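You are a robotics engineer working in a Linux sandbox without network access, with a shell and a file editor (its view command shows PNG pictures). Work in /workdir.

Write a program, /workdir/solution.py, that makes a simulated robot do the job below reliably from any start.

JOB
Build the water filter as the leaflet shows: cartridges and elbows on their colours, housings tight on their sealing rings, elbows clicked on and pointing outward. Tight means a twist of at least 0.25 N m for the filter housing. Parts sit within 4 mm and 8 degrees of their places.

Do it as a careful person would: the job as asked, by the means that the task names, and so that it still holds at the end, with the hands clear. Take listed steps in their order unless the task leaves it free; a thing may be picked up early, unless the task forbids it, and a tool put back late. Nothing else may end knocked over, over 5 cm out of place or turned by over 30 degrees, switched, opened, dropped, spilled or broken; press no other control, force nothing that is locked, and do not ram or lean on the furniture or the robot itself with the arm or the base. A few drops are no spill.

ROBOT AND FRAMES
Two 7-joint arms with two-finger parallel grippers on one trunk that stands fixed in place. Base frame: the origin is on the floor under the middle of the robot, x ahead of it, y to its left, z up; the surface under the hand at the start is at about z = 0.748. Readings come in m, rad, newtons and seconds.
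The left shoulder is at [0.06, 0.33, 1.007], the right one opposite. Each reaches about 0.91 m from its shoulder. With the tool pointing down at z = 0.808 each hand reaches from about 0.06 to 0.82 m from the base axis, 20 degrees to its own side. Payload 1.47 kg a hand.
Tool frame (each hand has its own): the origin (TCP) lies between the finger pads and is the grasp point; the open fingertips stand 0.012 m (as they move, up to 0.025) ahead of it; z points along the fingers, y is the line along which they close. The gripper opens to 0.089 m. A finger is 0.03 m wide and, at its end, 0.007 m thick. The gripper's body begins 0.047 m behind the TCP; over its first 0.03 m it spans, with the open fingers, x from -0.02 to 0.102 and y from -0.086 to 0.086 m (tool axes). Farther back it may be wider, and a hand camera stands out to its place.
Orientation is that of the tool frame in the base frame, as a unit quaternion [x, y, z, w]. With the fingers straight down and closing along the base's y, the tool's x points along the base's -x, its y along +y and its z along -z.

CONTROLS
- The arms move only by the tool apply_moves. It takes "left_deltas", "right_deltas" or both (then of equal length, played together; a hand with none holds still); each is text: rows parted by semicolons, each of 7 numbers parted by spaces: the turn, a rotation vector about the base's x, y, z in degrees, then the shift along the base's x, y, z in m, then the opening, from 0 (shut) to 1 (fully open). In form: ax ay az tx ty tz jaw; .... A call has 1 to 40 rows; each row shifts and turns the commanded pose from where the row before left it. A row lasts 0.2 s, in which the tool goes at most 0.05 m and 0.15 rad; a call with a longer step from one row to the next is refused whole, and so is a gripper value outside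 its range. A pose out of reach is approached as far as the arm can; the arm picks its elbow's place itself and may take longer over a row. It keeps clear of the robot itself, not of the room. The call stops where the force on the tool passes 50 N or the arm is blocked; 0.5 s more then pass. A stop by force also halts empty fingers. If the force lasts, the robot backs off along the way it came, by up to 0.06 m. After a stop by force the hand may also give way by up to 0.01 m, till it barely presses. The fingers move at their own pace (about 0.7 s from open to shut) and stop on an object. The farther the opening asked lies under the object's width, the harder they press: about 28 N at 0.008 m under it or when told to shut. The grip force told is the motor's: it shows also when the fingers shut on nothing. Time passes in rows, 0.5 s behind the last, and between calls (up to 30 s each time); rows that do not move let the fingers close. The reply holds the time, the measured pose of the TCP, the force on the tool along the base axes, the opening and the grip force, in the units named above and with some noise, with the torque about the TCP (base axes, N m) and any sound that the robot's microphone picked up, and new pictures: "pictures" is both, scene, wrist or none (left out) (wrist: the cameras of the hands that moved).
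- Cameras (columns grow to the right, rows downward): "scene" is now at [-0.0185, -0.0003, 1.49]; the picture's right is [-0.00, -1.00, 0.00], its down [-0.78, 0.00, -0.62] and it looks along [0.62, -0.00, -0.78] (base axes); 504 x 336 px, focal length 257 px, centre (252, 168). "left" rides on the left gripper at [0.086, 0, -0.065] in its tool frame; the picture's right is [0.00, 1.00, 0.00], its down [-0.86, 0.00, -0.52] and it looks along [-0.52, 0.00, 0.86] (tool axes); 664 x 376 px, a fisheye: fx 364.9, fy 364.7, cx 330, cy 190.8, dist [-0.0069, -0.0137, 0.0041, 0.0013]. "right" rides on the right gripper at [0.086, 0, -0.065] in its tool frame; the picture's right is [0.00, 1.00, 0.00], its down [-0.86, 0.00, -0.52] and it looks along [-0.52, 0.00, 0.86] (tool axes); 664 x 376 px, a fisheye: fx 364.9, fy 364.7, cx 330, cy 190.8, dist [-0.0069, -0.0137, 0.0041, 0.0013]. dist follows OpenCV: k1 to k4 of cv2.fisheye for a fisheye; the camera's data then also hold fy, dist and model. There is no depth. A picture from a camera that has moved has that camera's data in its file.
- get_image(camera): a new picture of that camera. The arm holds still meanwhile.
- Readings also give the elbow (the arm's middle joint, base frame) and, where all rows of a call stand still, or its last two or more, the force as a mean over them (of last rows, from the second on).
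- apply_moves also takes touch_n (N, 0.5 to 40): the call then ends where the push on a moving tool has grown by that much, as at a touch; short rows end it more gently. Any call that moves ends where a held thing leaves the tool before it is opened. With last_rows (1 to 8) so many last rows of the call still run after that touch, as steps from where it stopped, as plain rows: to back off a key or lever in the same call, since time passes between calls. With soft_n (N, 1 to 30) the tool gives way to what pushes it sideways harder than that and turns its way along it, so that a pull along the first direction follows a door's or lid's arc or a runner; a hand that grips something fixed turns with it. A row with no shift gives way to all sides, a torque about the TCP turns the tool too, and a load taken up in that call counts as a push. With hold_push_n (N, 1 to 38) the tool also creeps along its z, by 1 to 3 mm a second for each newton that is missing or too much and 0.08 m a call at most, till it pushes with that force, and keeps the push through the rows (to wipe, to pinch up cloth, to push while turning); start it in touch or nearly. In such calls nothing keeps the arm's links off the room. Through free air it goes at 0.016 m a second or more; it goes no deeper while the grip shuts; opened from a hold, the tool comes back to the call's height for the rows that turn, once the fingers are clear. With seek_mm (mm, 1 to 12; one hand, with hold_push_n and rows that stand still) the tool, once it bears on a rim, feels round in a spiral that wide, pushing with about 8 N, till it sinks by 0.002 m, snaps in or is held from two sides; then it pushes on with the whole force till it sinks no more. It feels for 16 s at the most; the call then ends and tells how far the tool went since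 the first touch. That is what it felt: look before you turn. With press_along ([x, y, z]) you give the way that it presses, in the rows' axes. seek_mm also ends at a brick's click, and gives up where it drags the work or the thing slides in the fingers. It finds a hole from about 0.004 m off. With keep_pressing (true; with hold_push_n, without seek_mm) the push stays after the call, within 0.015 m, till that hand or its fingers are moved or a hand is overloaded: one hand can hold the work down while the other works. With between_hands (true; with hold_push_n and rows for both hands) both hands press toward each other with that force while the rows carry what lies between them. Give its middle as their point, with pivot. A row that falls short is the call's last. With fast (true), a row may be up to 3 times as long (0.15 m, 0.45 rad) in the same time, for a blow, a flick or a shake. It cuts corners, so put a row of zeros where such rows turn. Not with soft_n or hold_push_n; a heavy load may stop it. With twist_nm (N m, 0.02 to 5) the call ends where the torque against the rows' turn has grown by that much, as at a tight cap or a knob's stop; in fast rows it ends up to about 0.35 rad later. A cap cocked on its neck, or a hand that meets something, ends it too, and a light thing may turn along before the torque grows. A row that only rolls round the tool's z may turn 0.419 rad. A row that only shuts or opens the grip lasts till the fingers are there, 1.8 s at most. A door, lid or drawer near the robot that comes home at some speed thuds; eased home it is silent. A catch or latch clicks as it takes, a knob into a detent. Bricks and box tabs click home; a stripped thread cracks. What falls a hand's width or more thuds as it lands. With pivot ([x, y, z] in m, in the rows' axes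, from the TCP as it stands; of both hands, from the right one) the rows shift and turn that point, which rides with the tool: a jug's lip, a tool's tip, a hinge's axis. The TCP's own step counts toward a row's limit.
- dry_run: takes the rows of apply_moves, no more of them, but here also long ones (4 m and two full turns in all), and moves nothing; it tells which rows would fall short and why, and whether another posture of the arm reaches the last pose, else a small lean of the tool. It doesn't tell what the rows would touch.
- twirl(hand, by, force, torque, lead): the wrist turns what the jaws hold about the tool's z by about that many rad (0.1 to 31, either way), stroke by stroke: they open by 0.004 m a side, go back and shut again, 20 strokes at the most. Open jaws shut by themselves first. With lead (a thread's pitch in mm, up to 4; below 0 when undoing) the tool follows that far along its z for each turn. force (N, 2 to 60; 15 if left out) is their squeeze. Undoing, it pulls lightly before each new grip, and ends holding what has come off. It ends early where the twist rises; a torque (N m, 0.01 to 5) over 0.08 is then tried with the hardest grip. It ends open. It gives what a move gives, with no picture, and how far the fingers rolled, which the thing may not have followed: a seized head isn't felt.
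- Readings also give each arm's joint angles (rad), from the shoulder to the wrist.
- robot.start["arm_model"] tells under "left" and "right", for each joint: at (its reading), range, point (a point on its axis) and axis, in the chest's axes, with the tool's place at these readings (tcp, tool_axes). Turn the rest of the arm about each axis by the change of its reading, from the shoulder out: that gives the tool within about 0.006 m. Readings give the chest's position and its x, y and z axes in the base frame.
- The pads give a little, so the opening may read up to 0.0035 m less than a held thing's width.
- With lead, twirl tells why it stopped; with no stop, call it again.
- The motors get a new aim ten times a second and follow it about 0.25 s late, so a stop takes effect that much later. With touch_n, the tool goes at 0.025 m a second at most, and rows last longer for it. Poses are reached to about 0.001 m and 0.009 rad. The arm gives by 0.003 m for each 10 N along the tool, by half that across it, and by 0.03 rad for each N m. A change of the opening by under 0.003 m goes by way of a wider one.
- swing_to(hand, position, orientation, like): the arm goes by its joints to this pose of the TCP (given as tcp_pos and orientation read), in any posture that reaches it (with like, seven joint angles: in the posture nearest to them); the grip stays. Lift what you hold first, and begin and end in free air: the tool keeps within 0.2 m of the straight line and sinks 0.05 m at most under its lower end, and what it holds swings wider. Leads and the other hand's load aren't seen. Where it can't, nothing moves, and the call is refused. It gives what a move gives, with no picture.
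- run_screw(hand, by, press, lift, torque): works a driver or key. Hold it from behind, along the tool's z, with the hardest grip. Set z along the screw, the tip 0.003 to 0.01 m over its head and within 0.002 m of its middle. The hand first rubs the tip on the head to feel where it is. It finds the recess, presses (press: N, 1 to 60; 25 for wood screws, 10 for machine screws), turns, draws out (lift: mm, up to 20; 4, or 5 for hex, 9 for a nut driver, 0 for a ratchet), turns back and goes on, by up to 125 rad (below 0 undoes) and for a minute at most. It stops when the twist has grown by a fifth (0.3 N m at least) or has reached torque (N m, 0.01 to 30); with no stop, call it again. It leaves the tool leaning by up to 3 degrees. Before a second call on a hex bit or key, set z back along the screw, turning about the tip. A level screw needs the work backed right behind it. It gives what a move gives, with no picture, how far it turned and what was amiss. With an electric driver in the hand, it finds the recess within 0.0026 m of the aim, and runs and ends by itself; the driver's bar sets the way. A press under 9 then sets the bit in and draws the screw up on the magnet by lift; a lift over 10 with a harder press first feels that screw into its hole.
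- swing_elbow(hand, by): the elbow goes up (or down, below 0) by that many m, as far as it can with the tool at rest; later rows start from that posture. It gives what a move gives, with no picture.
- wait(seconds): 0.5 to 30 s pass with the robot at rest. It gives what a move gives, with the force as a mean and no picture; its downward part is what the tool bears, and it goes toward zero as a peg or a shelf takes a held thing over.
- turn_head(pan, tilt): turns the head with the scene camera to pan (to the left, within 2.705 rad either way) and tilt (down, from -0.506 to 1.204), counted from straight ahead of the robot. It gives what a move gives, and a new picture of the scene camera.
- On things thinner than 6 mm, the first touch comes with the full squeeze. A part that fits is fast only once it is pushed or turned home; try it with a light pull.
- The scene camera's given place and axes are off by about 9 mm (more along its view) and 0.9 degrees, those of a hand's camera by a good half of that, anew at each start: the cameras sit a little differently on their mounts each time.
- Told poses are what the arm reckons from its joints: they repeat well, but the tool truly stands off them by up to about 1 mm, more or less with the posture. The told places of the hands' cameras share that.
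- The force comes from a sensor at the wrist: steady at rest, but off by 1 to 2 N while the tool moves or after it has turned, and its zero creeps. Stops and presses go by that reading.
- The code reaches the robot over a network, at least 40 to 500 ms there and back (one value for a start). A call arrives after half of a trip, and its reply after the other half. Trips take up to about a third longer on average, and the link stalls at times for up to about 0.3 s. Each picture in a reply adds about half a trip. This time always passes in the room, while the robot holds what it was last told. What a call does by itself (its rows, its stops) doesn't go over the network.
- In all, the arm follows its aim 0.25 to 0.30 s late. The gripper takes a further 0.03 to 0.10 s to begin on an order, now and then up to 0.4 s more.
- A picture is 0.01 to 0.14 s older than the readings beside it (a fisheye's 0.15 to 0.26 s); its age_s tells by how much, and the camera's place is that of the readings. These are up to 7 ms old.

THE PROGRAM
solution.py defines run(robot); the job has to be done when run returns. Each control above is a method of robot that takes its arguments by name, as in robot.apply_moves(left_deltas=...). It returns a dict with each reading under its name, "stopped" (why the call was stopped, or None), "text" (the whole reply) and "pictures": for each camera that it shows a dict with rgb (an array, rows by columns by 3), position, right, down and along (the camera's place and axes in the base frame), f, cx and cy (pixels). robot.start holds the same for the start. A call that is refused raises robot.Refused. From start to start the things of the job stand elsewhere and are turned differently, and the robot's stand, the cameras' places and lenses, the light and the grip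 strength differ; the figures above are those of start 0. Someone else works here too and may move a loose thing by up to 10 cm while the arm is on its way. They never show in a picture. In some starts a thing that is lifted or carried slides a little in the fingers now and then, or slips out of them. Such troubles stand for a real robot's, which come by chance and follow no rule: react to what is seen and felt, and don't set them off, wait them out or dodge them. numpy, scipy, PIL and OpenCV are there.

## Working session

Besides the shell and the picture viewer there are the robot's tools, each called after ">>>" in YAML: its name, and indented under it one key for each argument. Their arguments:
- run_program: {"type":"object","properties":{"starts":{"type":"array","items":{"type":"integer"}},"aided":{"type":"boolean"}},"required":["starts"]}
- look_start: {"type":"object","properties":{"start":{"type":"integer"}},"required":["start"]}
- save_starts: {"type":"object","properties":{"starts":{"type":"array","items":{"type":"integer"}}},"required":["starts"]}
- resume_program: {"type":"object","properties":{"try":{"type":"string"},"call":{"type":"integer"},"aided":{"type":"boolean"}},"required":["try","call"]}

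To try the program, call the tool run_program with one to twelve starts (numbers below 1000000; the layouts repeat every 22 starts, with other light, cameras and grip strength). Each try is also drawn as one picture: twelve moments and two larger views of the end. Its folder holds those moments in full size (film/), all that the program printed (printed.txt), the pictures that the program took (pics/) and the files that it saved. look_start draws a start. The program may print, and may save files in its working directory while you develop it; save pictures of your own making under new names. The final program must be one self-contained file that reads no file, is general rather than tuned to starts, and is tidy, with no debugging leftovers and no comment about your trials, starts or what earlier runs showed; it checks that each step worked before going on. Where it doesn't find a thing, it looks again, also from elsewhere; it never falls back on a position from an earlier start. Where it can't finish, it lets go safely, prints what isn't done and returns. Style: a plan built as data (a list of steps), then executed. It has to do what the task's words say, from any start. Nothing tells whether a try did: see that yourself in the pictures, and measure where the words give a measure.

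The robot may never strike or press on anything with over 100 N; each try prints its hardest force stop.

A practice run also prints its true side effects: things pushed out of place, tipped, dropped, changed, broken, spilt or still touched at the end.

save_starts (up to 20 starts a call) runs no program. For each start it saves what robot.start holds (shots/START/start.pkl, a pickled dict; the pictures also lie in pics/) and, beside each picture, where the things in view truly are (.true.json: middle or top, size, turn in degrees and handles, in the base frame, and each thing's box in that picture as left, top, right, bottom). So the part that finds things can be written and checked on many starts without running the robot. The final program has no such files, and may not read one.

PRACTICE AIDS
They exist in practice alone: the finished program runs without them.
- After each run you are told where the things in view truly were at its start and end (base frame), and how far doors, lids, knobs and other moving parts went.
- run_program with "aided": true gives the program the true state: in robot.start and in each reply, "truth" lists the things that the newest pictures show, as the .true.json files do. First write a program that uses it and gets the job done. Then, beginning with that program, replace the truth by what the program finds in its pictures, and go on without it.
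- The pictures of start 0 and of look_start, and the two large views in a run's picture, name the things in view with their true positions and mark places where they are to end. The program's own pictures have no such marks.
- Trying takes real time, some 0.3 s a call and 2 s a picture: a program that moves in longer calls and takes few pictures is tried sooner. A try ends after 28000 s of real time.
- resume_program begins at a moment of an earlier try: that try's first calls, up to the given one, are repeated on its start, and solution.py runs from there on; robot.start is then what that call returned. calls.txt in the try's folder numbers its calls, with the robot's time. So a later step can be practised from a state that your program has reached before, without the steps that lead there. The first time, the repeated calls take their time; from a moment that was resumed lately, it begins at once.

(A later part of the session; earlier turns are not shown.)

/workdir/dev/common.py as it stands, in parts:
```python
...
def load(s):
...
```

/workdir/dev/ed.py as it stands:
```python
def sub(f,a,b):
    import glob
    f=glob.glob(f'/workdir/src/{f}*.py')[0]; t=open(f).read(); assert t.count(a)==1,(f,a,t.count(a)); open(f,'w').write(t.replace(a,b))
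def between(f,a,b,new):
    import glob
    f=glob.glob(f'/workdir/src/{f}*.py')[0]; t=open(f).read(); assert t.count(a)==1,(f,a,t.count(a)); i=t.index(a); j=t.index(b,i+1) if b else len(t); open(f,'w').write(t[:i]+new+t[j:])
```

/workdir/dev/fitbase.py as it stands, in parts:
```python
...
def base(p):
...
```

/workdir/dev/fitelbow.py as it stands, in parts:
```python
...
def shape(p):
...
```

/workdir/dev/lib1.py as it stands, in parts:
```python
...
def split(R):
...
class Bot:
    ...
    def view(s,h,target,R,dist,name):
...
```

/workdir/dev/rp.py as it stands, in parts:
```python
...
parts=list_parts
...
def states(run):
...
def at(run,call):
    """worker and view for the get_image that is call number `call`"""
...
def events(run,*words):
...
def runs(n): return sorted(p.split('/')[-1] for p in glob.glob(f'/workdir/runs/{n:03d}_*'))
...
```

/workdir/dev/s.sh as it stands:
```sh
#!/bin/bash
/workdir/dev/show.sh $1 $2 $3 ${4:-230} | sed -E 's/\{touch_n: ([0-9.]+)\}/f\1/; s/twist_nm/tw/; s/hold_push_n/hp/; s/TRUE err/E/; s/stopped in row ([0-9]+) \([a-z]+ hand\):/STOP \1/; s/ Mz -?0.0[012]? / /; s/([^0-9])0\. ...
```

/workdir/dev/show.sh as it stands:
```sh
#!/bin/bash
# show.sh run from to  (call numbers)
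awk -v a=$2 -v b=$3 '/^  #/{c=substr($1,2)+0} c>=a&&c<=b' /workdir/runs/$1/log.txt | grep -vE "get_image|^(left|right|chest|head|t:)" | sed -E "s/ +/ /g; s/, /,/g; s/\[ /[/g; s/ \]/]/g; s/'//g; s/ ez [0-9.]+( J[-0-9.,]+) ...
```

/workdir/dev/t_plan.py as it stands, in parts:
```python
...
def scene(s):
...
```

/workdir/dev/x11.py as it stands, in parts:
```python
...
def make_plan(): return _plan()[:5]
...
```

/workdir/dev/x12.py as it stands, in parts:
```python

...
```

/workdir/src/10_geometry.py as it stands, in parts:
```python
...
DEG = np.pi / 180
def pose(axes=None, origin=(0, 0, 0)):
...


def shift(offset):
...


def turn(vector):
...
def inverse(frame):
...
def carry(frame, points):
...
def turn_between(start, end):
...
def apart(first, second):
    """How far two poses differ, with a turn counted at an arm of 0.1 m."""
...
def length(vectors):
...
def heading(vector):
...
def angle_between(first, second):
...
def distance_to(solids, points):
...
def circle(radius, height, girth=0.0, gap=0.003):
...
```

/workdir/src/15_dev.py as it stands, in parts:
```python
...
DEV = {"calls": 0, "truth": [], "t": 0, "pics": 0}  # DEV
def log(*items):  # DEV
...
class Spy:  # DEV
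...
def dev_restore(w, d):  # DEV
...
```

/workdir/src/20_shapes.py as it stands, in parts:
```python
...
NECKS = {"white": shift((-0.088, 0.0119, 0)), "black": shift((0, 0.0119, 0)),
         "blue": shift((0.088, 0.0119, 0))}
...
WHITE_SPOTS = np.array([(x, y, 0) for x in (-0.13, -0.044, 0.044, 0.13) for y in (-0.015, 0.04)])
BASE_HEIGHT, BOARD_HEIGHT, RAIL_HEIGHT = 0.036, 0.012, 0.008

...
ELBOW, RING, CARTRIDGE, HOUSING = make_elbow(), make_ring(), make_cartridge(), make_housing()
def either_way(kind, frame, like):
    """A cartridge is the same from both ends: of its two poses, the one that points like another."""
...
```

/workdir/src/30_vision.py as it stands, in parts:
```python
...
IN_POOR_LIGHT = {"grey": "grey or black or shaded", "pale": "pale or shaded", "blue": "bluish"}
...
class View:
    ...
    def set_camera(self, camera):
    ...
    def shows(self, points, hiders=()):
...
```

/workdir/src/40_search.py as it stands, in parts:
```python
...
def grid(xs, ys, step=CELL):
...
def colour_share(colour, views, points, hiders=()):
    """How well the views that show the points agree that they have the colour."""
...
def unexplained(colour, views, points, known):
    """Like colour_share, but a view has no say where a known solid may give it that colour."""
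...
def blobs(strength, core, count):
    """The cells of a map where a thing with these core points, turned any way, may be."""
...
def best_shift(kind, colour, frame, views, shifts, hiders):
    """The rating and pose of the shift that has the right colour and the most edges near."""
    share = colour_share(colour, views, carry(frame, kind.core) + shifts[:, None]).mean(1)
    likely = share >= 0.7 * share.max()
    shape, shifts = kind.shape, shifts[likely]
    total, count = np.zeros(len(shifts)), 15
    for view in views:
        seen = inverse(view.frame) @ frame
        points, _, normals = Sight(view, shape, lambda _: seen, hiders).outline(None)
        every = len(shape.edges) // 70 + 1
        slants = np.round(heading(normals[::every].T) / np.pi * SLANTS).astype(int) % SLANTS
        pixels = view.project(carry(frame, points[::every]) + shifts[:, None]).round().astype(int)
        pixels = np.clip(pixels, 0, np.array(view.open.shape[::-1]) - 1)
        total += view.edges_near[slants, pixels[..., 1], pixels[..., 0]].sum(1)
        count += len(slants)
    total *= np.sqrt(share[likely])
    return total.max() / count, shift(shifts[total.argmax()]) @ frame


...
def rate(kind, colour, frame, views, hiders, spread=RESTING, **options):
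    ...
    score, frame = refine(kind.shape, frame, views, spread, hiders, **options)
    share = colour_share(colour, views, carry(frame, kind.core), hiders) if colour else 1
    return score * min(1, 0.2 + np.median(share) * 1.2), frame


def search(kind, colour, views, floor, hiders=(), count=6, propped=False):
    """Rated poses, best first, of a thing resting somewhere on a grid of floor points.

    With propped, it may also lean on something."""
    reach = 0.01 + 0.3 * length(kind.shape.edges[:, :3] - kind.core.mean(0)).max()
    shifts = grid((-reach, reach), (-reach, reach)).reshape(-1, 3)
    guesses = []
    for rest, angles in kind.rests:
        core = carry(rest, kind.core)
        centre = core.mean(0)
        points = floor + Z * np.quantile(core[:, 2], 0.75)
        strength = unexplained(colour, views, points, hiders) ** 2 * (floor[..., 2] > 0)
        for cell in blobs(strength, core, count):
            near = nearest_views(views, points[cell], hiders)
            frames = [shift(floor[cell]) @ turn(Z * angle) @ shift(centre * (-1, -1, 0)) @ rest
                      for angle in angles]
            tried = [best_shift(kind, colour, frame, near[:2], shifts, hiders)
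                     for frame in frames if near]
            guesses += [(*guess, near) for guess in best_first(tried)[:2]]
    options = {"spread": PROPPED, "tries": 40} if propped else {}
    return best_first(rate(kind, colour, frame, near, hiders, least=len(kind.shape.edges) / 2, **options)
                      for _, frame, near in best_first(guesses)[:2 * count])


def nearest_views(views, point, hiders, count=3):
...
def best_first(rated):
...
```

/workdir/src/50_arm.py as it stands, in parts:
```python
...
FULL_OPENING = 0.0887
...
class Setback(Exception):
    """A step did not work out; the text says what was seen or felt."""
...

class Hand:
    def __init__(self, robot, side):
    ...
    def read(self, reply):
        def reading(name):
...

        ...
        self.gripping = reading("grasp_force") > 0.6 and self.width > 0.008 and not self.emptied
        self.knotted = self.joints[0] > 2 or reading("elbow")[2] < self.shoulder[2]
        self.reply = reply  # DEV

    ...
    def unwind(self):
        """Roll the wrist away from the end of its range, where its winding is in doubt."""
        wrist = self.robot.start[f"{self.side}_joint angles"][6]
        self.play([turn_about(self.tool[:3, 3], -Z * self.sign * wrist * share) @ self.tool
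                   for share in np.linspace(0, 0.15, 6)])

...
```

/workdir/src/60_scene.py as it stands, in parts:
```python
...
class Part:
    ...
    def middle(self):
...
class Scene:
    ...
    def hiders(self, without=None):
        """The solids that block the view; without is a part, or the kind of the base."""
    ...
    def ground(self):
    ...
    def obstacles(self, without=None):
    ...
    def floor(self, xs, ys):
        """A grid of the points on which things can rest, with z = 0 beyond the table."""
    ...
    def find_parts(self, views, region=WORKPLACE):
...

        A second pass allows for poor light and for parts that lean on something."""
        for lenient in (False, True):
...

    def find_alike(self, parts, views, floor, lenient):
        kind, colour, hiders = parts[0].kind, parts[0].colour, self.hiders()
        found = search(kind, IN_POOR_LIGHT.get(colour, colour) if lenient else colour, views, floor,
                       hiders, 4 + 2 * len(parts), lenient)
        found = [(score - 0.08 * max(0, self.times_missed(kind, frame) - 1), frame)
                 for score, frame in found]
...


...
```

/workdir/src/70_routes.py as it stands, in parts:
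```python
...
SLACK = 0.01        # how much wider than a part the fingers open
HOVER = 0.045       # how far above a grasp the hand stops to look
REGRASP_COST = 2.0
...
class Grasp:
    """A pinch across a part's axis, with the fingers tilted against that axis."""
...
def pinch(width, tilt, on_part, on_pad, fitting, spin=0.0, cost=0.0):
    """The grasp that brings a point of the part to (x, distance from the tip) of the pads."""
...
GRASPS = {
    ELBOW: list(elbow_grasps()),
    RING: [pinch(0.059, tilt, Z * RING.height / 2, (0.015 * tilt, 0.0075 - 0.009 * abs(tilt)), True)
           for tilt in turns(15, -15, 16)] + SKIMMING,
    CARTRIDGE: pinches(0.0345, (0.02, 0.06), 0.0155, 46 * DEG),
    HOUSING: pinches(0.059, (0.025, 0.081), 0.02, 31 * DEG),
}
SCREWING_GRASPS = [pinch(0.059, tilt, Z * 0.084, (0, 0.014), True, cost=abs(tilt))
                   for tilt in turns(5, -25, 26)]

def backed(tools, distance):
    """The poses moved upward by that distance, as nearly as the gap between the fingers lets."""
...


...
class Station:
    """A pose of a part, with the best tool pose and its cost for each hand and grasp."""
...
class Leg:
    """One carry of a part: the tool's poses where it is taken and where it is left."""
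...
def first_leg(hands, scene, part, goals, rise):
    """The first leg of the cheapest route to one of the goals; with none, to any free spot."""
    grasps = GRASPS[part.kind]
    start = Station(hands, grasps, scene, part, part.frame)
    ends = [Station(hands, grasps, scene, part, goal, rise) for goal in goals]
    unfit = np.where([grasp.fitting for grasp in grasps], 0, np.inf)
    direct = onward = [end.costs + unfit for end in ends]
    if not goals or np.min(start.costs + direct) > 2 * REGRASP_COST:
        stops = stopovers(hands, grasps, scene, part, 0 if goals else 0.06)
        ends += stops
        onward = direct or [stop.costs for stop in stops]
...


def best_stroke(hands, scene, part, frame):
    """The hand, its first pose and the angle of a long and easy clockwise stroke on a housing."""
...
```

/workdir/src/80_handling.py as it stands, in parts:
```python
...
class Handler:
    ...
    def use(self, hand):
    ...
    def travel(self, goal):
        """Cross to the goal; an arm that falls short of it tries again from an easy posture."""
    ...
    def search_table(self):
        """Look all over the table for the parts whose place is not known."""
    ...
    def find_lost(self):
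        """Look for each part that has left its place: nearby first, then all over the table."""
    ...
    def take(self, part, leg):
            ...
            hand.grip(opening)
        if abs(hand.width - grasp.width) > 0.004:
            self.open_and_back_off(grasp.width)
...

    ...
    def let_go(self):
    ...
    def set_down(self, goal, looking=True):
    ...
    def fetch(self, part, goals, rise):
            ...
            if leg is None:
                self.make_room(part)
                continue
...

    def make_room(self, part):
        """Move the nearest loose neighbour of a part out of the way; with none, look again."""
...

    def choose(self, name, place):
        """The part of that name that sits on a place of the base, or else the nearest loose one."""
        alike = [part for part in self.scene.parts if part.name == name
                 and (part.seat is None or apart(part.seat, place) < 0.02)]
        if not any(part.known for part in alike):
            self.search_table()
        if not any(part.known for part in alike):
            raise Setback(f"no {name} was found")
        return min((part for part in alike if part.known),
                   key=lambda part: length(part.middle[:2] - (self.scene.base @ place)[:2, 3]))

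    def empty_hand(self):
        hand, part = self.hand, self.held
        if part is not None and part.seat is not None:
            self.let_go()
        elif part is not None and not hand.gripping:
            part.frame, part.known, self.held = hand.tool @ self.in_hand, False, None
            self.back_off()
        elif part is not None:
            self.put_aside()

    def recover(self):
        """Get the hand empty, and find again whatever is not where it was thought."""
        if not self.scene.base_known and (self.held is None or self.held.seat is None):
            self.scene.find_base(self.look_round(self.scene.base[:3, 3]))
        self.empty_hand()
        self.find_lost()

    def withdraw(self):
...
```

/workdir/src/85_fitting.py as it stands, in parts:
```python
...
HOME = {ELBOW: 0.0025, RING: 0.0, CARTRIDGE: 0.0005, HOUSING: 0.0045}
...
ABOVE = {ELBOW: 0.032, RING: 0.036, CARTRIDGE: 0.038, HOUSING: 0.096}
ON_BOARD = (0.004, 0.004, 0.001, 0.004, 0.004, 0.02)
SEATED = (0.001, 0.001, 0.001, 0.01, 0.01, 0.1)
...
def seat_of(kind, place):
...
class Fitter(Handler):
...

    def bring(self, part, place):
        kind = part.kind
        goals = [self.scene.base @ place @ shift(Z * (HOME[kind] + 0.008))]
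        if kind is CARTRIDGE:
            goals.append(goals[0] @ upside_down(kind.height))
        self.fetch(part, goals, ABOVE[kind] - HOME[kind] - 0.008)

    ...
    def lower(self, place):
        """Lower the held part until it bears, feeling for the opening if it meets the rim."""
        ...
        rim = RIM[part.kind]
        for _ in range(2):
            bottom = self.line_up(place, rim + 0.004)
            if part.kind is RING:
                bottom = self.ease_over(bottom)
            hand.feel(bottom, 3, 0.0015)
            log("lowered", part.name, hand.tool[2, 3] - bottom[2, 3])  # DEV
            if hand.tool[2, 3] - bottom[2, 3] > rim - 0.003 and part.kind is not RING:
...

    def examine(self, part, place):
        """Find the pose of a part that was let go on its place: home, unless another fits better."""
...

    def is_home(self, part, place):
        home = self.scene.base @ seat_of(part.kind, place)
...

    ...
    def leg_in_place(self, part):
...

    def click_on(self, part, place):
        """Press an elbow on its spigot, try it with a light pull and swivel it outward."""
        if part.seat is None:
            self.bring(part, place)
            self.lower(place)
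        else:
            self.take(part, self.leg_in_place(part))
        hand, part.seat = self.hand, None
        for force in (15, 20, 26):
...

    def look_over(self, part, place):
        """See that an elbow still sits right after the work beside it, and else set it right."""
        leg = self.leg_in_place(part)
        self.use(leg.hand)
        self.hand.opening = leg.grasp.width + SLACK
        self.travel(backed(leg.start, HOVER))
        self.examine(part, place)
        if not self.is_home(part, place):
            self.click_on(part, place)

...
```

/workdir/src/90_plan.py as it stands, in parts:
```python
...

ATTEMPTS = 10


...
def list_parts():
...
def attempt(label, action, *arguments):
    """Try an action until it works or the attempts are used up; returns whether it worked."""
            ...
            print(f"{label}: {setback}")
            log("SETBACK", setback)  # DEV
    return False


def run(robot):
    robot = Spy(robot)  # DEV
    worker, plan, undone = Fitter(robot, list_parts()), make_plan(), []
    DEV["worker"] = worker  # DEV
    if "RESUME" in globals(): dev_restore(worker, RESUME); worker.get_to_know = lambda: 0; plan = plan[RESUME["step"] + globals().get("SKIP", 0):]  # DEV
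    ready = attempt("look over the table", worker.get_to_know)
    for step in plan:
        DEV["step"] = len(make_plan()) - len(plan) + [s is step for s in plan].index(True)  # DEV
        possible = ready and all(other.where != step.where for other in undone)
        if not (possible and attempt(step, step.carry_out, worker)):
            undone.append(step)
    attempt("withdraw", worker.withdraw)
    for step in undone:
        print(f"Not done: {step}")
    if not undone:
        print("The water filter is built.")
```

```bash
cd /workdir/dev;  export OMP_NUM_THREADS=1 OPENBLAS_NUM_THREADS=1; cat > e1.py <<'E'
from ed import *
sub('50','''        self.knotted = self.joints[0] > 2 or reading("elbow")[2] < self.shoulder[2]
''','''        self.knotted = (self.joints[0] > 2 or self.joints[5] < 0
                        or reading("elbow")[2] < self.shoulder[2])
''')
sub('40','''    share = colour_share(colour, views, carry(frame, kind.core), hiders) if colour else 1
    return score * min(1, 0.2 + np.median(share) * 1.2), frame
''','''    if colour is None:
        return score, frame
    core = carry(frame, kind.core)
    shown = np.any([view.shows(core, hiders) for view in views], axis=0).sum()
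    shares = np.sort(colour_share(colour, views, core, hiders))[-max(shown, len(core) // 3):]
    return score * min(1, 0.2 + np.median(shares) * 1.2), frame
''')
sub('70','''SCREWING_GRASPS =''','''

def awkward_grasps(kind):
    """Grasps for a part that is hemmed in: with a corner of the pads, by its foot, or end to end."""
    grasps = list(GRASPS[kind])
    if kind is ELBOW:
        grasps += [pinch(0.02, tilt, Z * 0.004, (-0.002, 0.007), False, spin)
                   for tilt in turns(20, 70, 111) for spin in turns(30)]
    if kind in (ELBOW, CARTRIDGE):
        flat = pinch(kind.height, 0, 0 * Z, (0, 0.005), False).tool
        grasps += [Grasp(shift(Z * kind.height / 2) @ turn(Z * spin) @ turn(X * side) @ turn(Y * tilt) @ flat,
                         kind.height, False, 0)
                   for spin in turns(360 if kind.round else 15) for side in (np.pi / 2, -np.pi / 2) for tilt in [0]]
    return [Grasp(grasp.tool @ shift((aside, 0, -back)), grasp.width, False, grasp.cost + 2 + 300 * back)
            for grasp in grasps for aside, back in ((0, 0), (-0.008, 0), (0.008, 0))]


SCREWING_GRASPS =''')
E
python e1.py; cat > t_awk.py <<'E'
from rp import *
import multiprocessing as mp
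rng=np.random.default_rng(1)
def state(run,step):
    d=[d for d in states(run) if d['step']==step and d['held'] is None][0]
    w=Fitter(types.SimpleNamespace(start=common.load(0)),parts()); dev_restore(w,d); return w
def pts(kind): return np.vstack([circle(kind.radius,z,gap=.004)[:,:3] for z in np.linspace(0,kind.height,9)]+[kind.shape.edges[kind.shape.edges[:,6]==0,:3]])
def cases(run,step,name,n):
    w=state(run,step); sc=w.scene; part=[p for p in sc.parts if p.name==name and p.seat is None][0]; kind=part.kind; P=pts(kind)
    for p in sc.parts:
        if p.seat is None and p is not part: p.known=False
    fl=sc.floor((.3,.86),(-.5,.55)).reshape(-1,3); fl=fl[fl[:,2]>0]; obs=sc.obstacles(part)+sc.ground()[1:]; out=[]
    while len(out)<n:
        rest,_=kind.rests[rng.integers(len(kind.rests))] if rng.random()<.4 or kind in(ELBOW,RING) else kind.rests[1]
        if kind is RING: rest=pose()
        yaw=rng.uniform(0,7) if rng.random()<.5 else heading(sc.base[:3,0])+rng.integers(4)*np.pi/2
        at_=fl[rng.integers(len(fl))]; f=shift(at_)@turn(Z*yaw)@rest; q=carry(f,P); up=q[q[:,2]>at_[2]+.004]
        c=carry(f,Z*kind.height/2); hz=sc.floor((c[0],c[0]),(c[1],c[1]))[0,0,2]
        if abs(hz-at_[2])<1e-4 and distance_to(obs,q+Z*.0025).min()>0 and distance_to(obs,up).min()<.003: out.append(f)
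    return w,part,out
def one(a):
    w,part,fs=cases(*a); sc=w.scene; R=[]
    A=awkward_grasps(part.kind)
    for f in fs:
        ok=[np.isfinite(Station(w.hands,GRASPS[part.kind],sc,part,f).costs).any()]
        ok.append(ok[0] or np.isfinite(Station(w.hands,A,sc,part,f).costs).any())
        R.append(ok)
        if not ok[1]:
            b=inverse(sc.base)@f; print(a[2],'w',carry(f,Z*part.kind.height/2).round(3).tolist(),'b',(1000*carry(b,Z*part.kind.height/2)).round().tolist(),'axis',b[:3,2].round(1).tolist())
    return a[2],len(A),np.mean(R,0).round(2).tolist()
if __name__=='__main__':
  with mp.Pool(2) as p: print(p.map(one,[('031_start39',1,'blue elbow',80),('031_start39',3,'ring',50),('031_start39',6,'black cartridge',60),('031_start39',9,'housing',60)]))
E
time python t_awk.py | sort
```

```text
[('blue elbow', 936, [0.46, 0.68]), ('ring', 18, [0.9, 0.92]), ('black cartridge', 63, [0.75, 1.0]), ('housing', 57, [0.93, 0.95])]
blue elbow w [0.46, 0.036, 0.765] b [-96.0, -210.0, -32.0] axis [0.0, 0.0, -1.0]
blue elbow w [0.46, 0.036, 0.765] b [-96.0, -210.0, -32.0] axis [0.0, 0.0, -1.0]
blue elbow w [0.46, 0.044, 0.765] b [-104.0, -210.0, -32.0] axis [0.0, 0.0, -1.0]
blue elbow w [0.48, -0.168, 0.776] b [108.0, -189.0, -20.0] axis [0.0, -0.0, -1.0]
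blue elbow w [0.484, -0.14, 0.776] b [80.0, -185.0, -20.0] axis [0.0, 0.0, -1.0]
blue elbow w [0.492, -0.012, 0.776] b [-48.0, -178.0, -20.0] axis [0.0, -0.0, -1.0]
blue elbow w [0.564, -0.116, 0.776] b [56.0, -106.0, -20.0] axis [-0.0, 0.0, -1.0]
blue elbow w [0.608, 0.108, 0.776] b [-169.0, -62.0, -20.0] axis [0.0, -0.0, -1.0]
blue elbow w [0.636, 0.284, 0.765] b [-345.0, -35.0, -32.0] axis [-0.0, 0.0, -1.0]
blue elbow w [0.644, -0.152, 0.813] b [91.0, -25.0, 17.0] axis [-0.0, 0.0, -1.0]
blue elbow w [0.656, -0.412, 0.765] b [351.0, -12.0, -32.0] axis [0.0, -0.0, -1.0]
blue elbow w [0.676, -0.196, 0.813] b [135.0, 7.0, 17.0] axis [-0.0, 0.0, -1.0]
blue elbow w [0.716, 0.12, 0.77] b [-180.0, 45.0, -26.0] axis [1.0, -0.0, 0.0]
blue elbow w [0.724, 0.28, 0.765] b [-341.0, 53.0, -32.0] axis [-0.0, -0.0, -1.0]
blue elbow w [0.732, 0.108, 0.776] b [-169.0, 62.0, -20.0] axis [0.0, -0.0, -1.0]
blue elbow w [0.736, 0.04, 0.776] b [-101.0, 66.0, -20.0] axis [0.0, 0.0, 1.0]
blue elbow w [0.744, -0.096, 0.776] b [35.0, 74.0, -20.0] axis [0.0, 0.0, -1.0]
blue elbow w [0.78, -0.008, 0.765] b [-53.0, 110.0, -32.0] axis [-0.0, -0.0, -1.0]
blue elbow w [0.784, 0.088, 0.765] b [-149.0, 114.0, -32.0] axis [0.0, 0.0, -1.0]
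blue elbow w [0.792, -0.216, 0.758] b [155.0, 123.0, -38.0] axis [1.0, -0.0, 0.0]
blue elbow w [0.792, 0.048, 0.765] b [-109.0, 122.0, -32.0] axis [-0.0, -0.0, -1.0]
blue elbow w [0.796, 0.204, 0.765] b [-265.0, 125.0, -32.0] axis [-0.0, 0.0, -1.0]
blue elbow w [0.82, 0.216, 0.765] b [-277.0, 149.0, -32.0] axis [0.0, 0.0, -1.0]
blue elbow w [0.836, 0.216, 0.764] b [-277.0, 165.0, -32.0] axis [0.0, 0.0, 1.0]
blue elbow w [0.836, 0.217, 0.758] b [-278.0, 166.0, -38.0] axis [-0.1, 1.0, 0.0]
blue elbow w [0.852, -0.224, 0.765] b [162.0, 183.0, -32.0] axis [0.0, 0.0, -1.0]
housing w [0.576, -0.101, 0.789] b [41.0, -94.0, -7.0] axis [1.0, 0.0, 0.0]
housing w [0.58, -0.089, 0.789] b [29.0, -90.0, -7.0] axis [1.0, 0.0, 0.0]
housing w [0.756, 0.051, 0.789] b [-111.0, 85.0, -7.0] axis [1.0, 0.0, 0.0]
ring w [0.72, -0.016, 0.798] b [-43.0, 50.0, 2.0] axis [0.0, 0.0, 1.0]
ring w [0.8, -0.252, 0.75] b [193.0, 130.0, -46.0] axis [0.0, 0.0, 1.0]
ring w [0.8, -0.264, 0.75] b [205.0, 130.0, -46.0] axis [0.0, 0.0, 1.0]
ring w [0.832, 0.236, 0.75] b [-295.0, 162.0, -46.0] axis [0.0, 0.0, 1.0]
real	0m23.234s
user	0m37.215s
sys	0m0.905s
```

```bash
cd /workdir/dev;  export OMP_NUM_THREADS=1 OPENBLAS_NUM_THREADS=1; cat > e1.py <<'E'
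from ed import *
between('70','''

def awkward_grasps(kind):''','''SCREWING_GRASPS =''','')
sub('70','''def backed(tools, distance):''','''def awkward_grasps(kind):
    """Grasps for a part that is hemmed in: with a corner of the pads, end to end or by its foot."""
    if kind is RING:
        return []
    grasps, spins = list(GRASPS[kind]), turns(360 if kind.round else 20)
    if kind.height < FULL_OPENING:
        across = pinch(kind.height, 0, 0 * Z, (0, 0.008), False).tool
        grasps += [Grasp(shift(Z * kind.height / 2) @ turn(Z * spin) @ turn(X * side) @ across,
                         kind.height, False, 0) for spin in spins for side in turns(180, 90)]
    if kind is ELBOW:
        grasps += [pinch(0.02, tilt, Z * 0.003, (0, 0.008), False, spin)
                   for tilt in turns(30, 90, 181) for spin in spins]
    return [Grasp(grasp.tool @ shift((aside, 0, -back * kind.radius)), grasp.width, False,
                  grasp.cost + 2 + 100 * abs(aside) + 3 * back)
            for grasp in grasps for aside in (-0.008, 0, 0.008) for back in (0, 0.25)]


def backed(tools, distance):''')
E
python e1.py; sed -i 's/A=awkward_grasps(part.kind)/A=awkward_grasps(part.kind) or GRASPS[RING]/' t_awk.py; time python t_awk.py | sort
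```

```text
[('blue elbow', 2016, [0.46, 0.95]), ('ring', 6, [0.9, 0.9]), ('black cartridge', 126, [0.75, 1.0]), ('housing', 114, [0.93, 0.98])]
blue elbow w [0.736, 0.04, 0.776] b [-101.0, 66.0, -20.0] axis [0.0, 0.0, 1.0]
blue elbow w [0.836, 0.216, 0.764] b [-277.0, 165.0, -32.0] axis [0.0, 0.0, 1.0]
blue elbow w [0.836, 0.217, 0.758] b [-278.0, 166.0, -38.0] axis [-0.1, 1.0, 0.0]
blue elbow w [0.852, -0.224, 0.765] b [162.0, 183.0, -32.0] axis [0.0, 0.0, -1.0]
housing w [0.756, 0.051, 0.789] b [-111.0, 85.0, -7.0] axis [1.0, 0.0, 0.0]
ring w [0.72, -0.016, 0.798] b [-43.0, 50.0, 2.0] axis [0.0, 0.0, 1.0]
ring w [0.8, -0.252, 0.75] b [193.0, 130.0, -46.0] axis [0.0, 0.0, 1.0]
ring w [0.8, -0.264, 0.75] b [205.0, 130.0, -46.0] axis [0.0, 0.0, 1.0]
ring w [0.8, -0.324, 0.75] b [265.0, 130.0, -46.0] axis [0.0, 0.0, 1.0]
ring w [0.832, 0.236, 0.75] b [-295.0, 162.0, -46.0] axis [0.0, 0.0, 1.0]
real	0m23.588s
user	0m39.902s
sys	0m0.998s
```

```bash
cd /workdir/dev;  export OMP_NUM_THREADS=1 OPENBLAS_NUM_THREADS=1; cat > e1.py <<'E'
from ed import *
sub('70','''    if kind is RING:
        return []
    grasps, spins = list(GRASPS[kind]), turns(360 if kind.round else 20)
''','''    grasps, spins = list(GRASPS[kind]), turns(360 if kind.round else 20)
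''')
sub('70','''    start = Station(hands, grasps, scene, part, part.frame)
    ends =''','''    start = Station(hands, grasps, scene, part, part.frame)
    if start.costs.min() > 2 * REGRASP_COST and part.kind is not RING:
        awkward = awkward_grasps(part.kind)
        costs = Station(hands, awkward, scene, part, part.frame).costs.min(0)
        grasps = grasps + [awkward[index] for index in np.argsort(costs)[:40]]
        start = Station(hands, grasps, scene, part, part.frame)
    ends =''')
sub('70','''def best_stroke(''','''def leg_in_place(hands, scene, part, frame):
    """The easiest way to hold a part in a pose on the base."""
    grasps = [grasp for grasp in GRASPS[part.kind] if grasp.fitting]
    station = Station(hands, grasps, scene, part, frame)
    if not np.isfinite(station.costs).any():
        raise Setback(f"no hand reaches the {part.name} on its place")
    hand, grasp = np.unravel_index(station.costs.argmin(), station.costs.shape)
    return Leg(hands[hand], grasps[grasp], station.tools[hand, grasp], station.tools[hand, grasp], True)


def best_stroke(''')
sub('40','''    likely = share >= 0.7 * share.max()
''','''    if share.max() < 0.1:
        return 0, frame
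    likely = share >= 0.7 * share.max()
''')
between('40','def search(kind','    options = {"spread"','''def search(kind, colour, views, floor, hiders=(), count=6, propped=False):
    """Rated poses, best first, of a thing that rests on a floor or, with propped, also leans.

    The floor is a grid of points, tried where it shows the colour, or a list, tried in full."""
    reach = 0.01 + 0.3 * length(kind.shape.edges[:, :3] - kind.core.mean(0)).max()
    shifts = grid((-reach, reach), (-reach, reach)).reshape(-1, 3)
    guesses = []
    for rest, angles in kind.rests:
        core = carry(rest, kind.core)
        centre, rise, spots = core.mean(0), Z * np.quantile(core[:, 2], 0.75), floor
        if floor.ndim == 3:
            strength = unexplained(colour, views, floor + rise, hiders) ** 2 * (floor[..., 2] > 0)
            spots = [floor[cell] for cell in blobs(strength, core, count)]
        for spot in spots:
            near = nearest_views(views, spot + rise, hiders)
            frames = [shift(spot) @ turn(Z * angle) @ shift(centre * (-1, -1, 0)) @ rest
                      for angle in angles]
            tried = [best_shift(kind, colour, frame, near[:2], shifts, hiders)
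                     for frame in frames if near]
            guesses += [(*guess, near) for guess in best_first(tried)[:2] if guess[0] > 0]
''')
E
python e1.py; cat > t_top.py <<'E'
from rp import *
import multiprocessing as mp
TOP=np.array([(x,y,0) for x in np.linspace(-.147,.147,11) for y in (-.04,-.018,.012,.04)])
def one(a):
    run,lo,hi=a
    calls=[d['calls'] for d in states(run) if lo<=d['calls']<=hi]
    w=at(run,[d['calls'] for d in states(run) if d['calls']>=max(hi,29)][0])[0]; sc=w.scene
    views=[]
    for c in calls:
        ww,v=at(run,c); v.set_camera(w.hands[ww.hands.index(ww.hand)].camera); views.append(v)
    out=f'{run} {lo}-{hi} n{len(views)}: '
    for p in sc.parts:
        if p.seat is None and p not in [sc.parts[i] for i in (0,1,2,4,7,10)]: continue
        k=p.known; p.known=False; t=time.time()
        r=search(p.kind,IN_POOR_LIGHT.get(p.colour,p.colour),views,carry(sc.base,TOP),sc.hiders(),6,True)
        r=[x for x in r if np.median(distance_to(sc.hiders(),carry(x[1],p.kind.core)))>.001] or [(0,pose())]
        s,f=r[0]; p.known=k
        out+=f"\n   {p.name} {'SEAT' if p.seat is not None else ''} {s:.2f}/{p.kind.seen} {(1000*carry(inverse(sc.base)@f,Z*p.kind.height/2)).round().tolist()} z{f[2,2]:.1f} {time.time()-t:.0f}s" if s>p.kind.seen-.08 or p.seat is not None else ''
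    return out
if __name__=='__main__':
  with mp.Pool(2) as p:
    for o in p.imap(one,[('031_start36',153,156),('031_start42',139,142),('031_start45',400,442),('031_start42',143,184)]+[(r,0,27) for r in runs(31)]): print(o,flush=True)
E
time python t_top.py
```

```text
031_start36 153-156 n2: 
   red elbow SEAT 0.64/0.48 [-148.0, -19.0, 19.0] z1.0 31s
   blue elbow SEAT 0.66/0.48 [150.0, -18.0, 18.0] z1.0 40s
   white cartridge  0.58/0.58 [-0.0, -7.0, 20.0] z0.0 23s
   blue cartridge  0.54/0.58 [86.0, -7.0, 19.0] z0.0 22s
   ring SEAT 0.92/0.58 [-89.0, 12.0, 4.0] z1.0 16s
   ring  0.89/0.58 [-1.0, 12.0, 4.0] z1.0 15s
   housing  0.48/0.5 [-94.0, -19.0, 16.0] z-0.0 44s
031_start42 139-142 n2: 
   red elbow SEAT 0.71/0.48 [-148.0, -18.0, 21.0] z1.0 30s
   blue elbow SEAT 0.66/0.48 [149.0, -19.0, 20.0] z1.0 37s
   white cartridge  0.58/0.58 [-0.0, -16.0, 12.0] z-0.0 27s
   ring SEAT 0.94/0.58 [-88.0, 12.0, 5.0] z1.0 17s
   ring  0.92/0.58 [1.0, 12.0, 5.0] z1.0 16s
   housing  0.47/0.5 [2.0, 2.0, 16.0] z0.0 42s
Still running in the background as job /tmp/bash_jobs.1000/74d586d65079 (pid 8472).
```

```bash
kill -- -$(cat /tmp/bash_jobs.1000/74d586d65079/pid); cat /tmp/bash_jobs.1000/74d586d65079/stdout | tail -n +16; cd /workdir/dev;  export OMP_NUM_THREADS=1 OPENBLAS_NUM_THREADS=1; cat > q.py <<'E'
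from t_top import *
import cProfile,pstats
run='031_start36'
w=at(run,156)[0]; sc=w.scene; views=[at(run,c)[1] for c in (154,156)]
p=sc.parts[0]; p.known=False
cProfile.run("search(p.kind,p.colour,views,carry(sc.base,TOP),sc.hiders(),6,True)",'/tmp/p')
pstats.Stats('/tmp/p').sort_stats('cumtime').print_stats(12)
E
python q.py | cut -c1-150 | tail -18
```

```text
   Ordered by: cumulative time
   List reduced from 221 to 12 due to restriction <12>

   ncalls  tottime  percall  cumtime  percall filename:lineno(function)
        1    0.000    0.000   31.697   31.697 {built-in method builtins.exec}
        1    0.000    0.000   31.697   31.697 <string>:1(<module>)
        1    0.028    0.028   31.697   31.697 /workdir/src/40_search.py:135(search)
749490/124506    0.254    0.000   26.784    0.000 {built-in method builtins.sorted}
      178    0.000    0.000   26.740    0.150 /workdir/src/40_search.py:165(best_first)
       13    0.000    0.000   26.739    2.057 /workdir/src/40_search.py:156(<genexpr>)
       12    0.001    0.000   26.739    2.228 /workdir/src/40_search.py:121(rate)
       12    0.005    0.000   26.631    2.219 /workdir/src/40_search.py:99(refine)
      612    0.365    0.001   26.523    0.043 /workdir/src/30_vision.py:179(align)
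     5566    0.560    0.000   24.193    0.004 /workdir/src/30_vision.py:129(outline)
     4896    0.680    0.000   23.584    0.005 /workdir/src/30_vision.py:152(match)
    11532    4.317    0.000   22.837    0.002 /workdir/src/30_vision.py:105(hidden)
```

```bash
cd /workdir/dev;  export OMP_NUM_THREADS=1 OPENBLAS_NUM_THREADS=1; cat > e1.py <<'E'
from ed import *
sub('20','''BASE_HEIGHT, BOARD_HEIGHT''','''TOP_SPOTS = np.array([(x, y, 0) for x in np.linspace(-0.147, 0.147, 11)
                      for y in (-0.04, -0.018, 0.012, 0.04)])
BASE_HEIGHT, BOARD_HEIGHT''')
sub('60','''A second pass allows for poor light and for parts that lean on something."""''','''A second pass allows for poor light, and for parts that lean on something or lie on the base."""''')
sub('60','''        found = search(kind, IN_POOR_LIGHT.get(colour, colour) if lenient else colour, views, floor,
                       hiders, 4 + 2 * len(parts), lenient)
''','''        if lenient:
            colour = IN_POOR_LIGHT.get(colour, colour)
        found = search(kind, colour, views, floor, hiders, 4 + 2 * len(parts), lenient)
        if lenient:     # the base's own edges flatter whatever is fitted on it
            on_base = search(kind, colour, views, carry(self.base, TOP_SPOTS), hiders, 3, propped=True)
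            found += [(score - 0.06, frame) for score, frame in on_base]
''')
between('85','''    def is_home(self''','''    def click_on(''','''    def revisit(self, part, place):
        """Examine a part on its place from where a hand would fit it."""
        leg = leg_in_place(self.hands, self.scene, part, self.nearly_home(part, place))
        self.use(leg.hand)
        self.hand.opening = leg.grasp.width + SLACK
        self.travel(backed(leg.start, HOVER))
        self.examine(part, place)

    def is_home(self, part, place):
        home = self.scene.base @ seat_of(part.kind, place)
        off = inverse(home) @ either_way(part.kind, part.frame, home)
        angle = angle_between(off[:3, 2], Z) if part.kind.round else length(turn_between(pose(), off))
        return part.known and length(off[:3, 3]) < 0.0035 and angle < 6 * DEG

    def accept(self, part, place):
        if not self.is_home(part, place):
            self.hand.shunned.append(self.hand.tool)
            raise Setback(f"the {part.name} was not seen home on its place")
        part.seat = seat_of(part.kind, place)

    def slip_on(self, part, place):
        """Put a ring round its neck, or a cartridge on its post."""
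        if self.is_home(part, place):
            self.revisit(part, place)
        else:
            self.bring(part, place)
            self.lower(place)
            self.let_go()
            self.examine(part, place)
        self.accept(part, place)

''')
sub('85','''    def bring(self, part, place):
        kind = part.kind
        goals = [self.scene.base @ place @ shift(Z * (HOME[kind] + 0.008))]
''','''    def choose(self, name, place):
        """The part of that name that sits on a place of the base, or else the nearest loose one."""
        def distance(part):
            return length(part.middle[:2] - (self.scene.base @ place)[:2, 3])

        alike = [part for part in self.scene.parts if part.name == name
                 and (part.seat is None or apart(part.seat, place) < 0.02)]
        for part in alike:      # one that was lost over the place may have dropped on it
            if not part.known and part.frame is not None and distance(part) < 0.04:
                self.revisit(part, place)
        self.find_lost()
        if not any(part.known for part in alike):
            self.search_table()
        if not any(part.known for part in alike):
            raise Setback(f"no {name} was found")
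        return min((part for part in alike if part.known), key=distance)

    def nearly_home(self, part, place):
        return self.scene.base @ seat_of(part.kind, place) @ shift(Z * LEEWAY)

    def bring(self, part, place):
        kind = part.kind
        goals = [self.nearly_home(part, place)]
''')
sub('85','ABOVE[kind] - HOME[kind] - 0.008)','ABOVE[kind] - HOME[kind] - LEEWAY)')
sub('85','''ON_BOARD =''','''LEEWAY = 0.008      # a part is let go at most this far above its home
ON_BOARD =''')
sub('85','''        if part.seat is None:
            self.bring(part, place)
            self.lower(place)
        else:
            self.take(part, self.leg_in_place(part))
''','''        if part.seat is None and length((part.frame - self.scene.base @ place)[:3, 3]) > LEEWAY:
            self.bring(part, place)
            self.lower(place)
        else:
            self.take(part, leg_in_place(self.hands, self.scene, part, part.frame))
''')
sub('85','''        leg = self.leg_in_place(part)
        self.use(leg.hand)
        self.hand.opening = leg.grasp.width + SLACK
        self.travel(backed(leg.start, HOVER))
        self.examine(part, place)
        if not''','''        self.revisit(part, place)
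        if not''')
between('80','''    def choose(self''','''    def empty_hand''','')
sub('80','''        """Get the hand empty, and find again whatever is not where it was thought."""''','''        """After a setback, find the base again if need be, and get the hand empty."""''')
sub('80','''        self.empty_hand()
        self.find_lost()
''','''        self.empty_hand()
''')
sub('50','''        wrist = self.robot.start[f"{self.side}_joint angles"][6]
''','''        wrist = self.robot.start[f"{self.side}_joint angles"][6]
''')
E
python e1.py; cat > t_abs.py <<'E'
from rp import *
import multiprocessing as mp
def one(run):
    out=[]
    for kind,idx in (('VERIFY ring',(2,8)),('cartridge',(8,))):
        for _,c,l in events(run,'VERIFY',kind)[:3]:
            w,v=at(run,c); pl=min(NECKS.values(),key=lambda n:length((w.scene.base@n-w.hand.tool)[:2,3]))
            for p in w.scene.parts:
                if p.known and p.seat is None and length((w.scene.base@pl-p.frame)[:2,3])<.01: p.seat=seat_of(p.kind,pl)
            for i in idx:
                p=w.scene.parts[i]; p.frame=w.scene.base@pl@shift(Z*.03); p.known=False
                import io,contextlib
                b=io.StringIO()
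                with contextlib.redirect_stdout(b): w.examine(p,pl)
                x=b.getvalue().split('VERIFY '+p.name)[1].split()
                out.append(f"{kind[-4:]}>{p.kind.name[:4]} {float(x[0]):.2f} {float(x[1]):.2f}")
    return run,out
with mp.Pool(2) as p:
    for o in p.imap(one,[runs(31)[i] for i in (1,2,4,5)]): print(o)
E
time python t_abs.py
```

```text
('031_start37', ['ring>cart 0.17 0.35', 'ring>hous 0.38 0.40', 'ring>cart 0.28 0.46', 'ring>hous 0.40 0.40', 'ring>cart 0.19 0.45', 'ring>hous 0.37 0.39', 'idge>hous 0.33 0.37', 'idge>hous 0.35 0.37', 'idge>hous 0.48 0.52'])
('031_start38', ['ring>cart 0.13 0.45', 'ring>hous 0.40 0.38', 'ring>cart 0.22 0.41', 'ring>hous 0.34 0.39', 'ring>cart 0.24 0.57', 'ring>hous 0.41 0.48', 'idge>hous 0.31 0.32', 'idge>hous 0.32 0.37', 'idge>hous 0.31 0.36'])
('031_start40', ['ring>cart 0.16 0.40', 'ring>hous 0.35 0.38', 'ring>cart 0.23 0.48', 'ring>hous 0.41 0.46', 'ring>cart 0.25 0.47', 'ring>hous 0.40 0.41', 'idge>hous 0.38 0.41', 'idge>hous 0.38 0.42', 'idge>hous 0.34 0.41'])
('031_start41', ['ring>cart 0.21 0.38', 'ring>hous 0.41 0.45', 'ring>cart 0.22 0.46', 'ring>hous 0.37 0.37', 'ring>cart 0.17 0.45', 'ring>hous 0.41 0.41', 'idge>hous 0.35 0.44', 'idge>hous 0.34 0.39', 'idge>hous 0.35 0.42'])
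real	2m59.780s
user	5m54.281s
sys	0m0.161s
```

```bash
cd /workdir/dev;  export OMP_NUM_THREADS=1 OPENBLAS_NUM_THREADS=1; cat > e1.py <<'E'
from ed import *
sub('85','''        self.travel(backed(leg.start, HOVER))
        self.examine(part, place)

    def is_home''','''        self.travel(backed(leg.start, HOVER + LEEWAY))
        self.examine(part, place)

    def is_home''')
sub('85','''        if not any(part.known for part in alike):
            self.search_table()
        if not any(part.known for part in alike):
            raise Setback(f"no {name} was found")
''','''        for _ in range(2):
            if not any(part.known for part in alike):
                self.search_table()
        if not any(part.known for part in alike):
            raise Missing(f"no {name} was found")
''')
sub('50','''class Hand:''','''class Missing(Setback):
    """A part was not seen anywhere on the table."""


class Hand:''')
sub('80','''        if abs(hand.width - grasp.width) > 0.004:''','''        if not hand.gripping or abs(hand.width - grasp.width) > 0.004:''')
between('90','''            log("SETBACK"''',None,'''            log("SETBACK", setback)  # DEV
            if isinstance(setback, Missing):
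                break
    return False


def execute(plan, worker):
    """Carry out the steps in order, skipping what would cover an undone one; returns those left."""
    undone = []
    for step in plan:
        DEV["step"] = [str(s) for s in make_plan()].index(str(step))  # DEV
        possible = all(other.where != step.where for other in undone)
        if not (possible and attempt(step, step.carry_out, worker)):
            undone.append(step)
    return undone


def run(robot):
    robot = Spy(robot)  # DEV
    worker, plan = Fitter(robot, list_parts()), make_plan()
    DEV["worker"] = worker  # DEV
    if "RESUME" in globals(): dev_restore(worker, RESUME); worker.get_to_know = lambda: 0; plan = plan[RESUME["step"] + globals().get("SKIP", 0):][:globals().get("STEPS", 99)]  # DEV
    if attempt("look over the table", worker.get_to_know):
        for _ in range(ROUNDS):
            plan = execute(plan, worker)
    attempt("withdraw", worker.withdraw)
    for step in plan:
        print(f"Not done: {step}")
    if not plan:
        print("The water filter is built.")
''')
sub('90','''ATTEMPTS = 10
''','''ATTEMPTS = 8    # at each step
ROUNDS = 2      # through the steps that are left
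''')
E
python e1.py; cat build.py; cat x11.py; echo "STEPS=1" > x12.py; cd ..; grep get_image runs/031_start39/log.txt | tr -d '\n' | cut -c1-900; python dev/build.py dev/x12.py 031_start39@92
```

```text
import glob,sys,re,pickle,base64
def text(): return ''.join(open(f).read() for f in sorted(glob.glob('/workdir/src/[0-9]*.py')))
def states(run):
    out=[]
    with open(f'/workdir/runs/{run}/states.pkl','rb') as f:
        while True:
            try: out.append(pickle.load(f))
            except EOFError: return out
GUARD='''
_run=run
def run(robot):
    import traceback
    try: _run(robot)
    except Exception as e: log(traceback.format_exc()); print("CRASH",repr(e)[:150])
'''
if __name__=='__main__':
    a=sys.argv[1:]; t=text()
    if a==['final']:
        t=''.join(l for l in t.splitlines(True) if not l.rstrip().endswith('# DEV')); t=re.sub(r'\n{4,}','\n\n\n',t)
    else:
        for f in a:
            if '@' in f:
                run,c=f.split('@'); d=[d for d in states(run) if d['calls']==int(c)][-1]
                t+=f"\nRESUME=pickle.loads(base64.b64decode({base64.b64encode(pickle.dumps(d))!r}))\n"
            else: t+=open(f).read()
        t+=GUARD
    compile(t,'solution.py','exec'); open('/workdir/solution.py','w').write(t)
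_plan=make_plan
def make_plan(): return _plan()[:5]
ATTEMPTS=2
SKIP=1
  #5 get_image  #7 get_image  #9 get_image  #11 get_image  #13 get_image  #17 get_image  #19 get_image  #21 get_image  #23 get_image  #25 get_image  #27 get_image  #31 get_image  #39 get_image  #44 get_image  #46 get_image  #54 get_image  #57 get_image  #59 get_image  #65 get_image  #67 get_image  #70 get_image  #77 get_image  #84 get_image  #88 get_image  #94 get_image  #96 get_image  #98 get_image  #100 get_image  #102 get_image  #104 get_image  #106 get_image  #108 get_image  #110 get_image  #112 get_image  #114 get_image  #116 get_image  #118 get_image  #120 get_image  #122 get_image  #124 get_image  #126 get_image  #128 get_image  #131 get_image  #137 get_image  #139 get_image  #142 get_image  #144 get_image  #148 get_image  #151 get_image  #157 get_image  #159 get_image  #162 get_image  #164 get_image  #168 get_image  #171 get_image  #179 get_image  #186 get_image  #192 get_image  Traceback (most recent call last):
  File "/workdir/dev/build.py", line 23, in <module>
    run,c=f.split('@'); d=[d for d in states(run) if d['calls']==int(c)][-1]
                          ~~~~~~~~~~~~~~~~~~~~~~~~~~~~~~~~~~~~~~~~~~~~~~^^^^
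IndexError: list index out of range
```

```bash
cd /workdir; dev/s.sh 031_start39 62 96 150 | grep -v "^review" | head -50; python dev/build.py dev/x12.py 031_start39@67
```

```text
 #62 r n40 p [.6057,-.176,.9083] F [-.3,-1.0,1.6] w 0 22.4 STOP 40 the held thing left the tool {heard: thud} T[0.
SETBACK the right hand STOP 40 the held thing left the tool; the commanded pose is now the measured one
 #63 r n7 p [.6009,-.1823,.9525] F [-.6,-.5,1.2] w 0 22.3 T[.591,-.159,.769] 90/41
 #64 r n15 p [.5146,-.2551,.9885] F [-.1,-.5,1.6] Mz .05 w .0887 0 T[.591,-.159,.769] 90/41
 #66 r n11 p [.5144,-.1144,.9877] F [.2,-.1,1.1] Mz .03 w .0887 0 T[.591,-.159,.769] 90/41
found blue elbow .596 [.576 -.149 .769] [.650 -.759 -.002] False E [-.6 -.8 -.6] at [.591,-.159,.769] tilt 90/90.2 yaw 41.0
leg ring left tilt 0 w .059 cost 4.377 3.001 7.377 to [.404 .232 .748] [0. 0. 1.] False
 #68 r n16 p [.2995,-.4193,1.0505] F [-.8,-.3,1.4] w .0887 .1 T[.591,-.159,.769] 90/41
 #69 l n26 p [.5242,-.1502,.8359] F [.1,-.8,.6] w .0689 0 T[.591,-.159,.769] 90/41
confirm ring .872 [.8 2.3 1.5] [.451 .015 .056] E [.5 .9 1.5] at [.525,-.15,.77] tilt 0/.1 yaw -90.0
 #71 l n10 f5 p [.5251,-.1488,.7975] F [.0,.1,.0] w .0689 .2 T[.591,-.159,.769] 90/41
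 #72 l n16 f1.5 p [.5249,-.1491,.7849] F [.1,.0,.0] w .066 0 T[.591,-.159,.769] 90/41
 #73 l n2 p [.5249,-.1492,.785] F [.1,-.1,.0] w .0588 1.9 T[.591,-.159,.769] 90/41
 #74 l n2 p [.5249,-.1492,.785] F [.1,.2,.0] w .0627 0 T[.591,-.159,.769] 90/41
 #75 l n2 p [.5249,-.1492,.7849] F [.0,.1,.1] w .0588 2.6 T[.591,-.159,.769] 90/41
 #76 l n23 p [.403,.2317,.7888] F [.1,.0,.1] w .0588 2.5 T[.652,.092,.816] 1/-90
inspect ring .845 [.109 -.055 -.168] [-.792 -.122 -.003] E [-.3 .8 1.6] at [.404,.231,.774] tilt 1/.7 yaw -80.0
 #78 l n5 p [.4031,.2316,.7714] F [-.2,-.2,-.1] w .0588 3 T[.652,.092,.816] 1/-90
 #79 l n21 f2.5 p [.4029,.2315,.7694] F [.2,.1,.1] w .0588 2.6 TOUCH 4 T[.652,.092,.816] 1/-90
 #80 l n2 p [.4029,.2314,.7694] F [.1,.0,.0] w .0689 .1 T[.652,.092,.816] 1/-90
 #81 l n7 p [.4028,.232,.8144] F [.4,.2,-.3] w .0689 0 T[.652,.092,.816] 1/-90
leg housing right tilt 0 w .059 cost .001 .042 .043 to [.352 -.108 .748] [0. 0. 1.] False
 #82 l n14 p [.2996,.4205,1.0503] F [.1,.1,.0] w .0689 .1 T[.652,.092,.816] 1/-90
 #83 r n19 p [.4183,-.1171,.8802] F [-.6,-.8,1.3] w .0689 .1 T[.591,-.159,.769] 90/41
confirm housing .681 [-.169 -.981 .765] [-.420 .170 -.08] E [-0. -.9 -0.] at [.418,-.117,.797] tilt 0/.1 yaw 119.0
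 #85 r n11 f5 p [.4185,-.1167,.8367] F [-.2,.1,-.1] w .0689 .1 T[.591,-.159,.769] 90/41
 #86 r n2 p [.4186,-.1168,.8357] F [-.3,.2,.1] w .0585 28.3 T[.591,-.159,.769] 90/41
 #87 r n16 p [.3527,-.1061,.8617] F [.0,-.1,-.6] w .0585 27.6 T[.591,-.159,.769] 90/41
inspect housing .688 [-.096 -.991 -.071] [.290 .003 .001] E [-.1 -.9 0.] at [.352,-.105,.823] tilt 1/.6 yaw 120.0
 #89 r n5 p [.3526,-.1072,.8444] F [.0,.1,-.9] w .0585 28.2 T[.591,-.159,.769] 90/41
 #90 r n21 f2.5 p [.3532,-.1072,.8358] F [.4,-.2,.1] w .0585 28.1 TOUCH 8 T[.591,-.159,.769] 90/41
 #91 r n2 p [.3532,-.1072,.8358] F [.1,-.1,.3] w .0689 0 T[.591,-.159,.769] 90/41
 #92 r n7 p [.353,-.1065,.8803] F [.2,-.1,.0] w .0689 .1 T[.591,-.159,.769] 90/41
SETBACK the blue elbow cannot be gripped where it is
 #93 r n12 p [.4644,-.2571,.988] F [.6,.3,.4] Mz -.03 w .0887 .1 T[.591,-.159,.769] 90/41
 #95 r n11 p [.4648,-.1166,.989] F [.4,.3,-.1] Mz -.03 w .0887 .1 T[.591,-.159,.769] 90/41
found blue elbow .618 [.577 -.15 .769] [.658 -.752 .008] False E [-.5 -1.1 -.3] at [.591,-.159,.769] tilt 90/89.5 yaw 41.0
SETBACK the blue elbow cannot be gripped where it is
```

```bash
cd /workdir/dev; cat > e1.py <<'E'
from ed import *
between('80','''    def make_room(self''','''    def empty_hand''','''    def make_room(self, part, goals, rise):
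        """Move a loose part that is in this one's way; with none, have this one looked at again."""
        cleared = copy.copy(self.scene)
        loose = [other for other in cleared.parts if other.known and other.seat is None and other is not part]
        for other in sorted(loose, key=lambda other: length(other.middle - part.middle)):
            cleared.parts = [kept for kept in cleared.parts if kept is not other]
            leg = (first_leg(self.hands, cleared, part, goals, rise)
                   and first_leg(self.hands, self.scene, other, [], 0))
            if leg:
                self.take(other, leg)
                return self.set_down(leg.end @ inverse(leg.grasp.tool))
        part.known = False
        raise Setback(f"the {part.name} cannot be gripped where it is")

''')
sub('80','self.make_room(part)','self.make_room(part, goals, rise)')
sub('70','''    ends = [Station(hands, grasps, scene, part, goal, rise)''','''    if not np.isfinite(start.costs).any():
        return None
    ends = [Station(hands, grasps, scene, part, goal, rise)''')
E
python e1.py; cd ..; python dev/build.py dev/x12.py 031_start39@67
```

```text
(no output)
```

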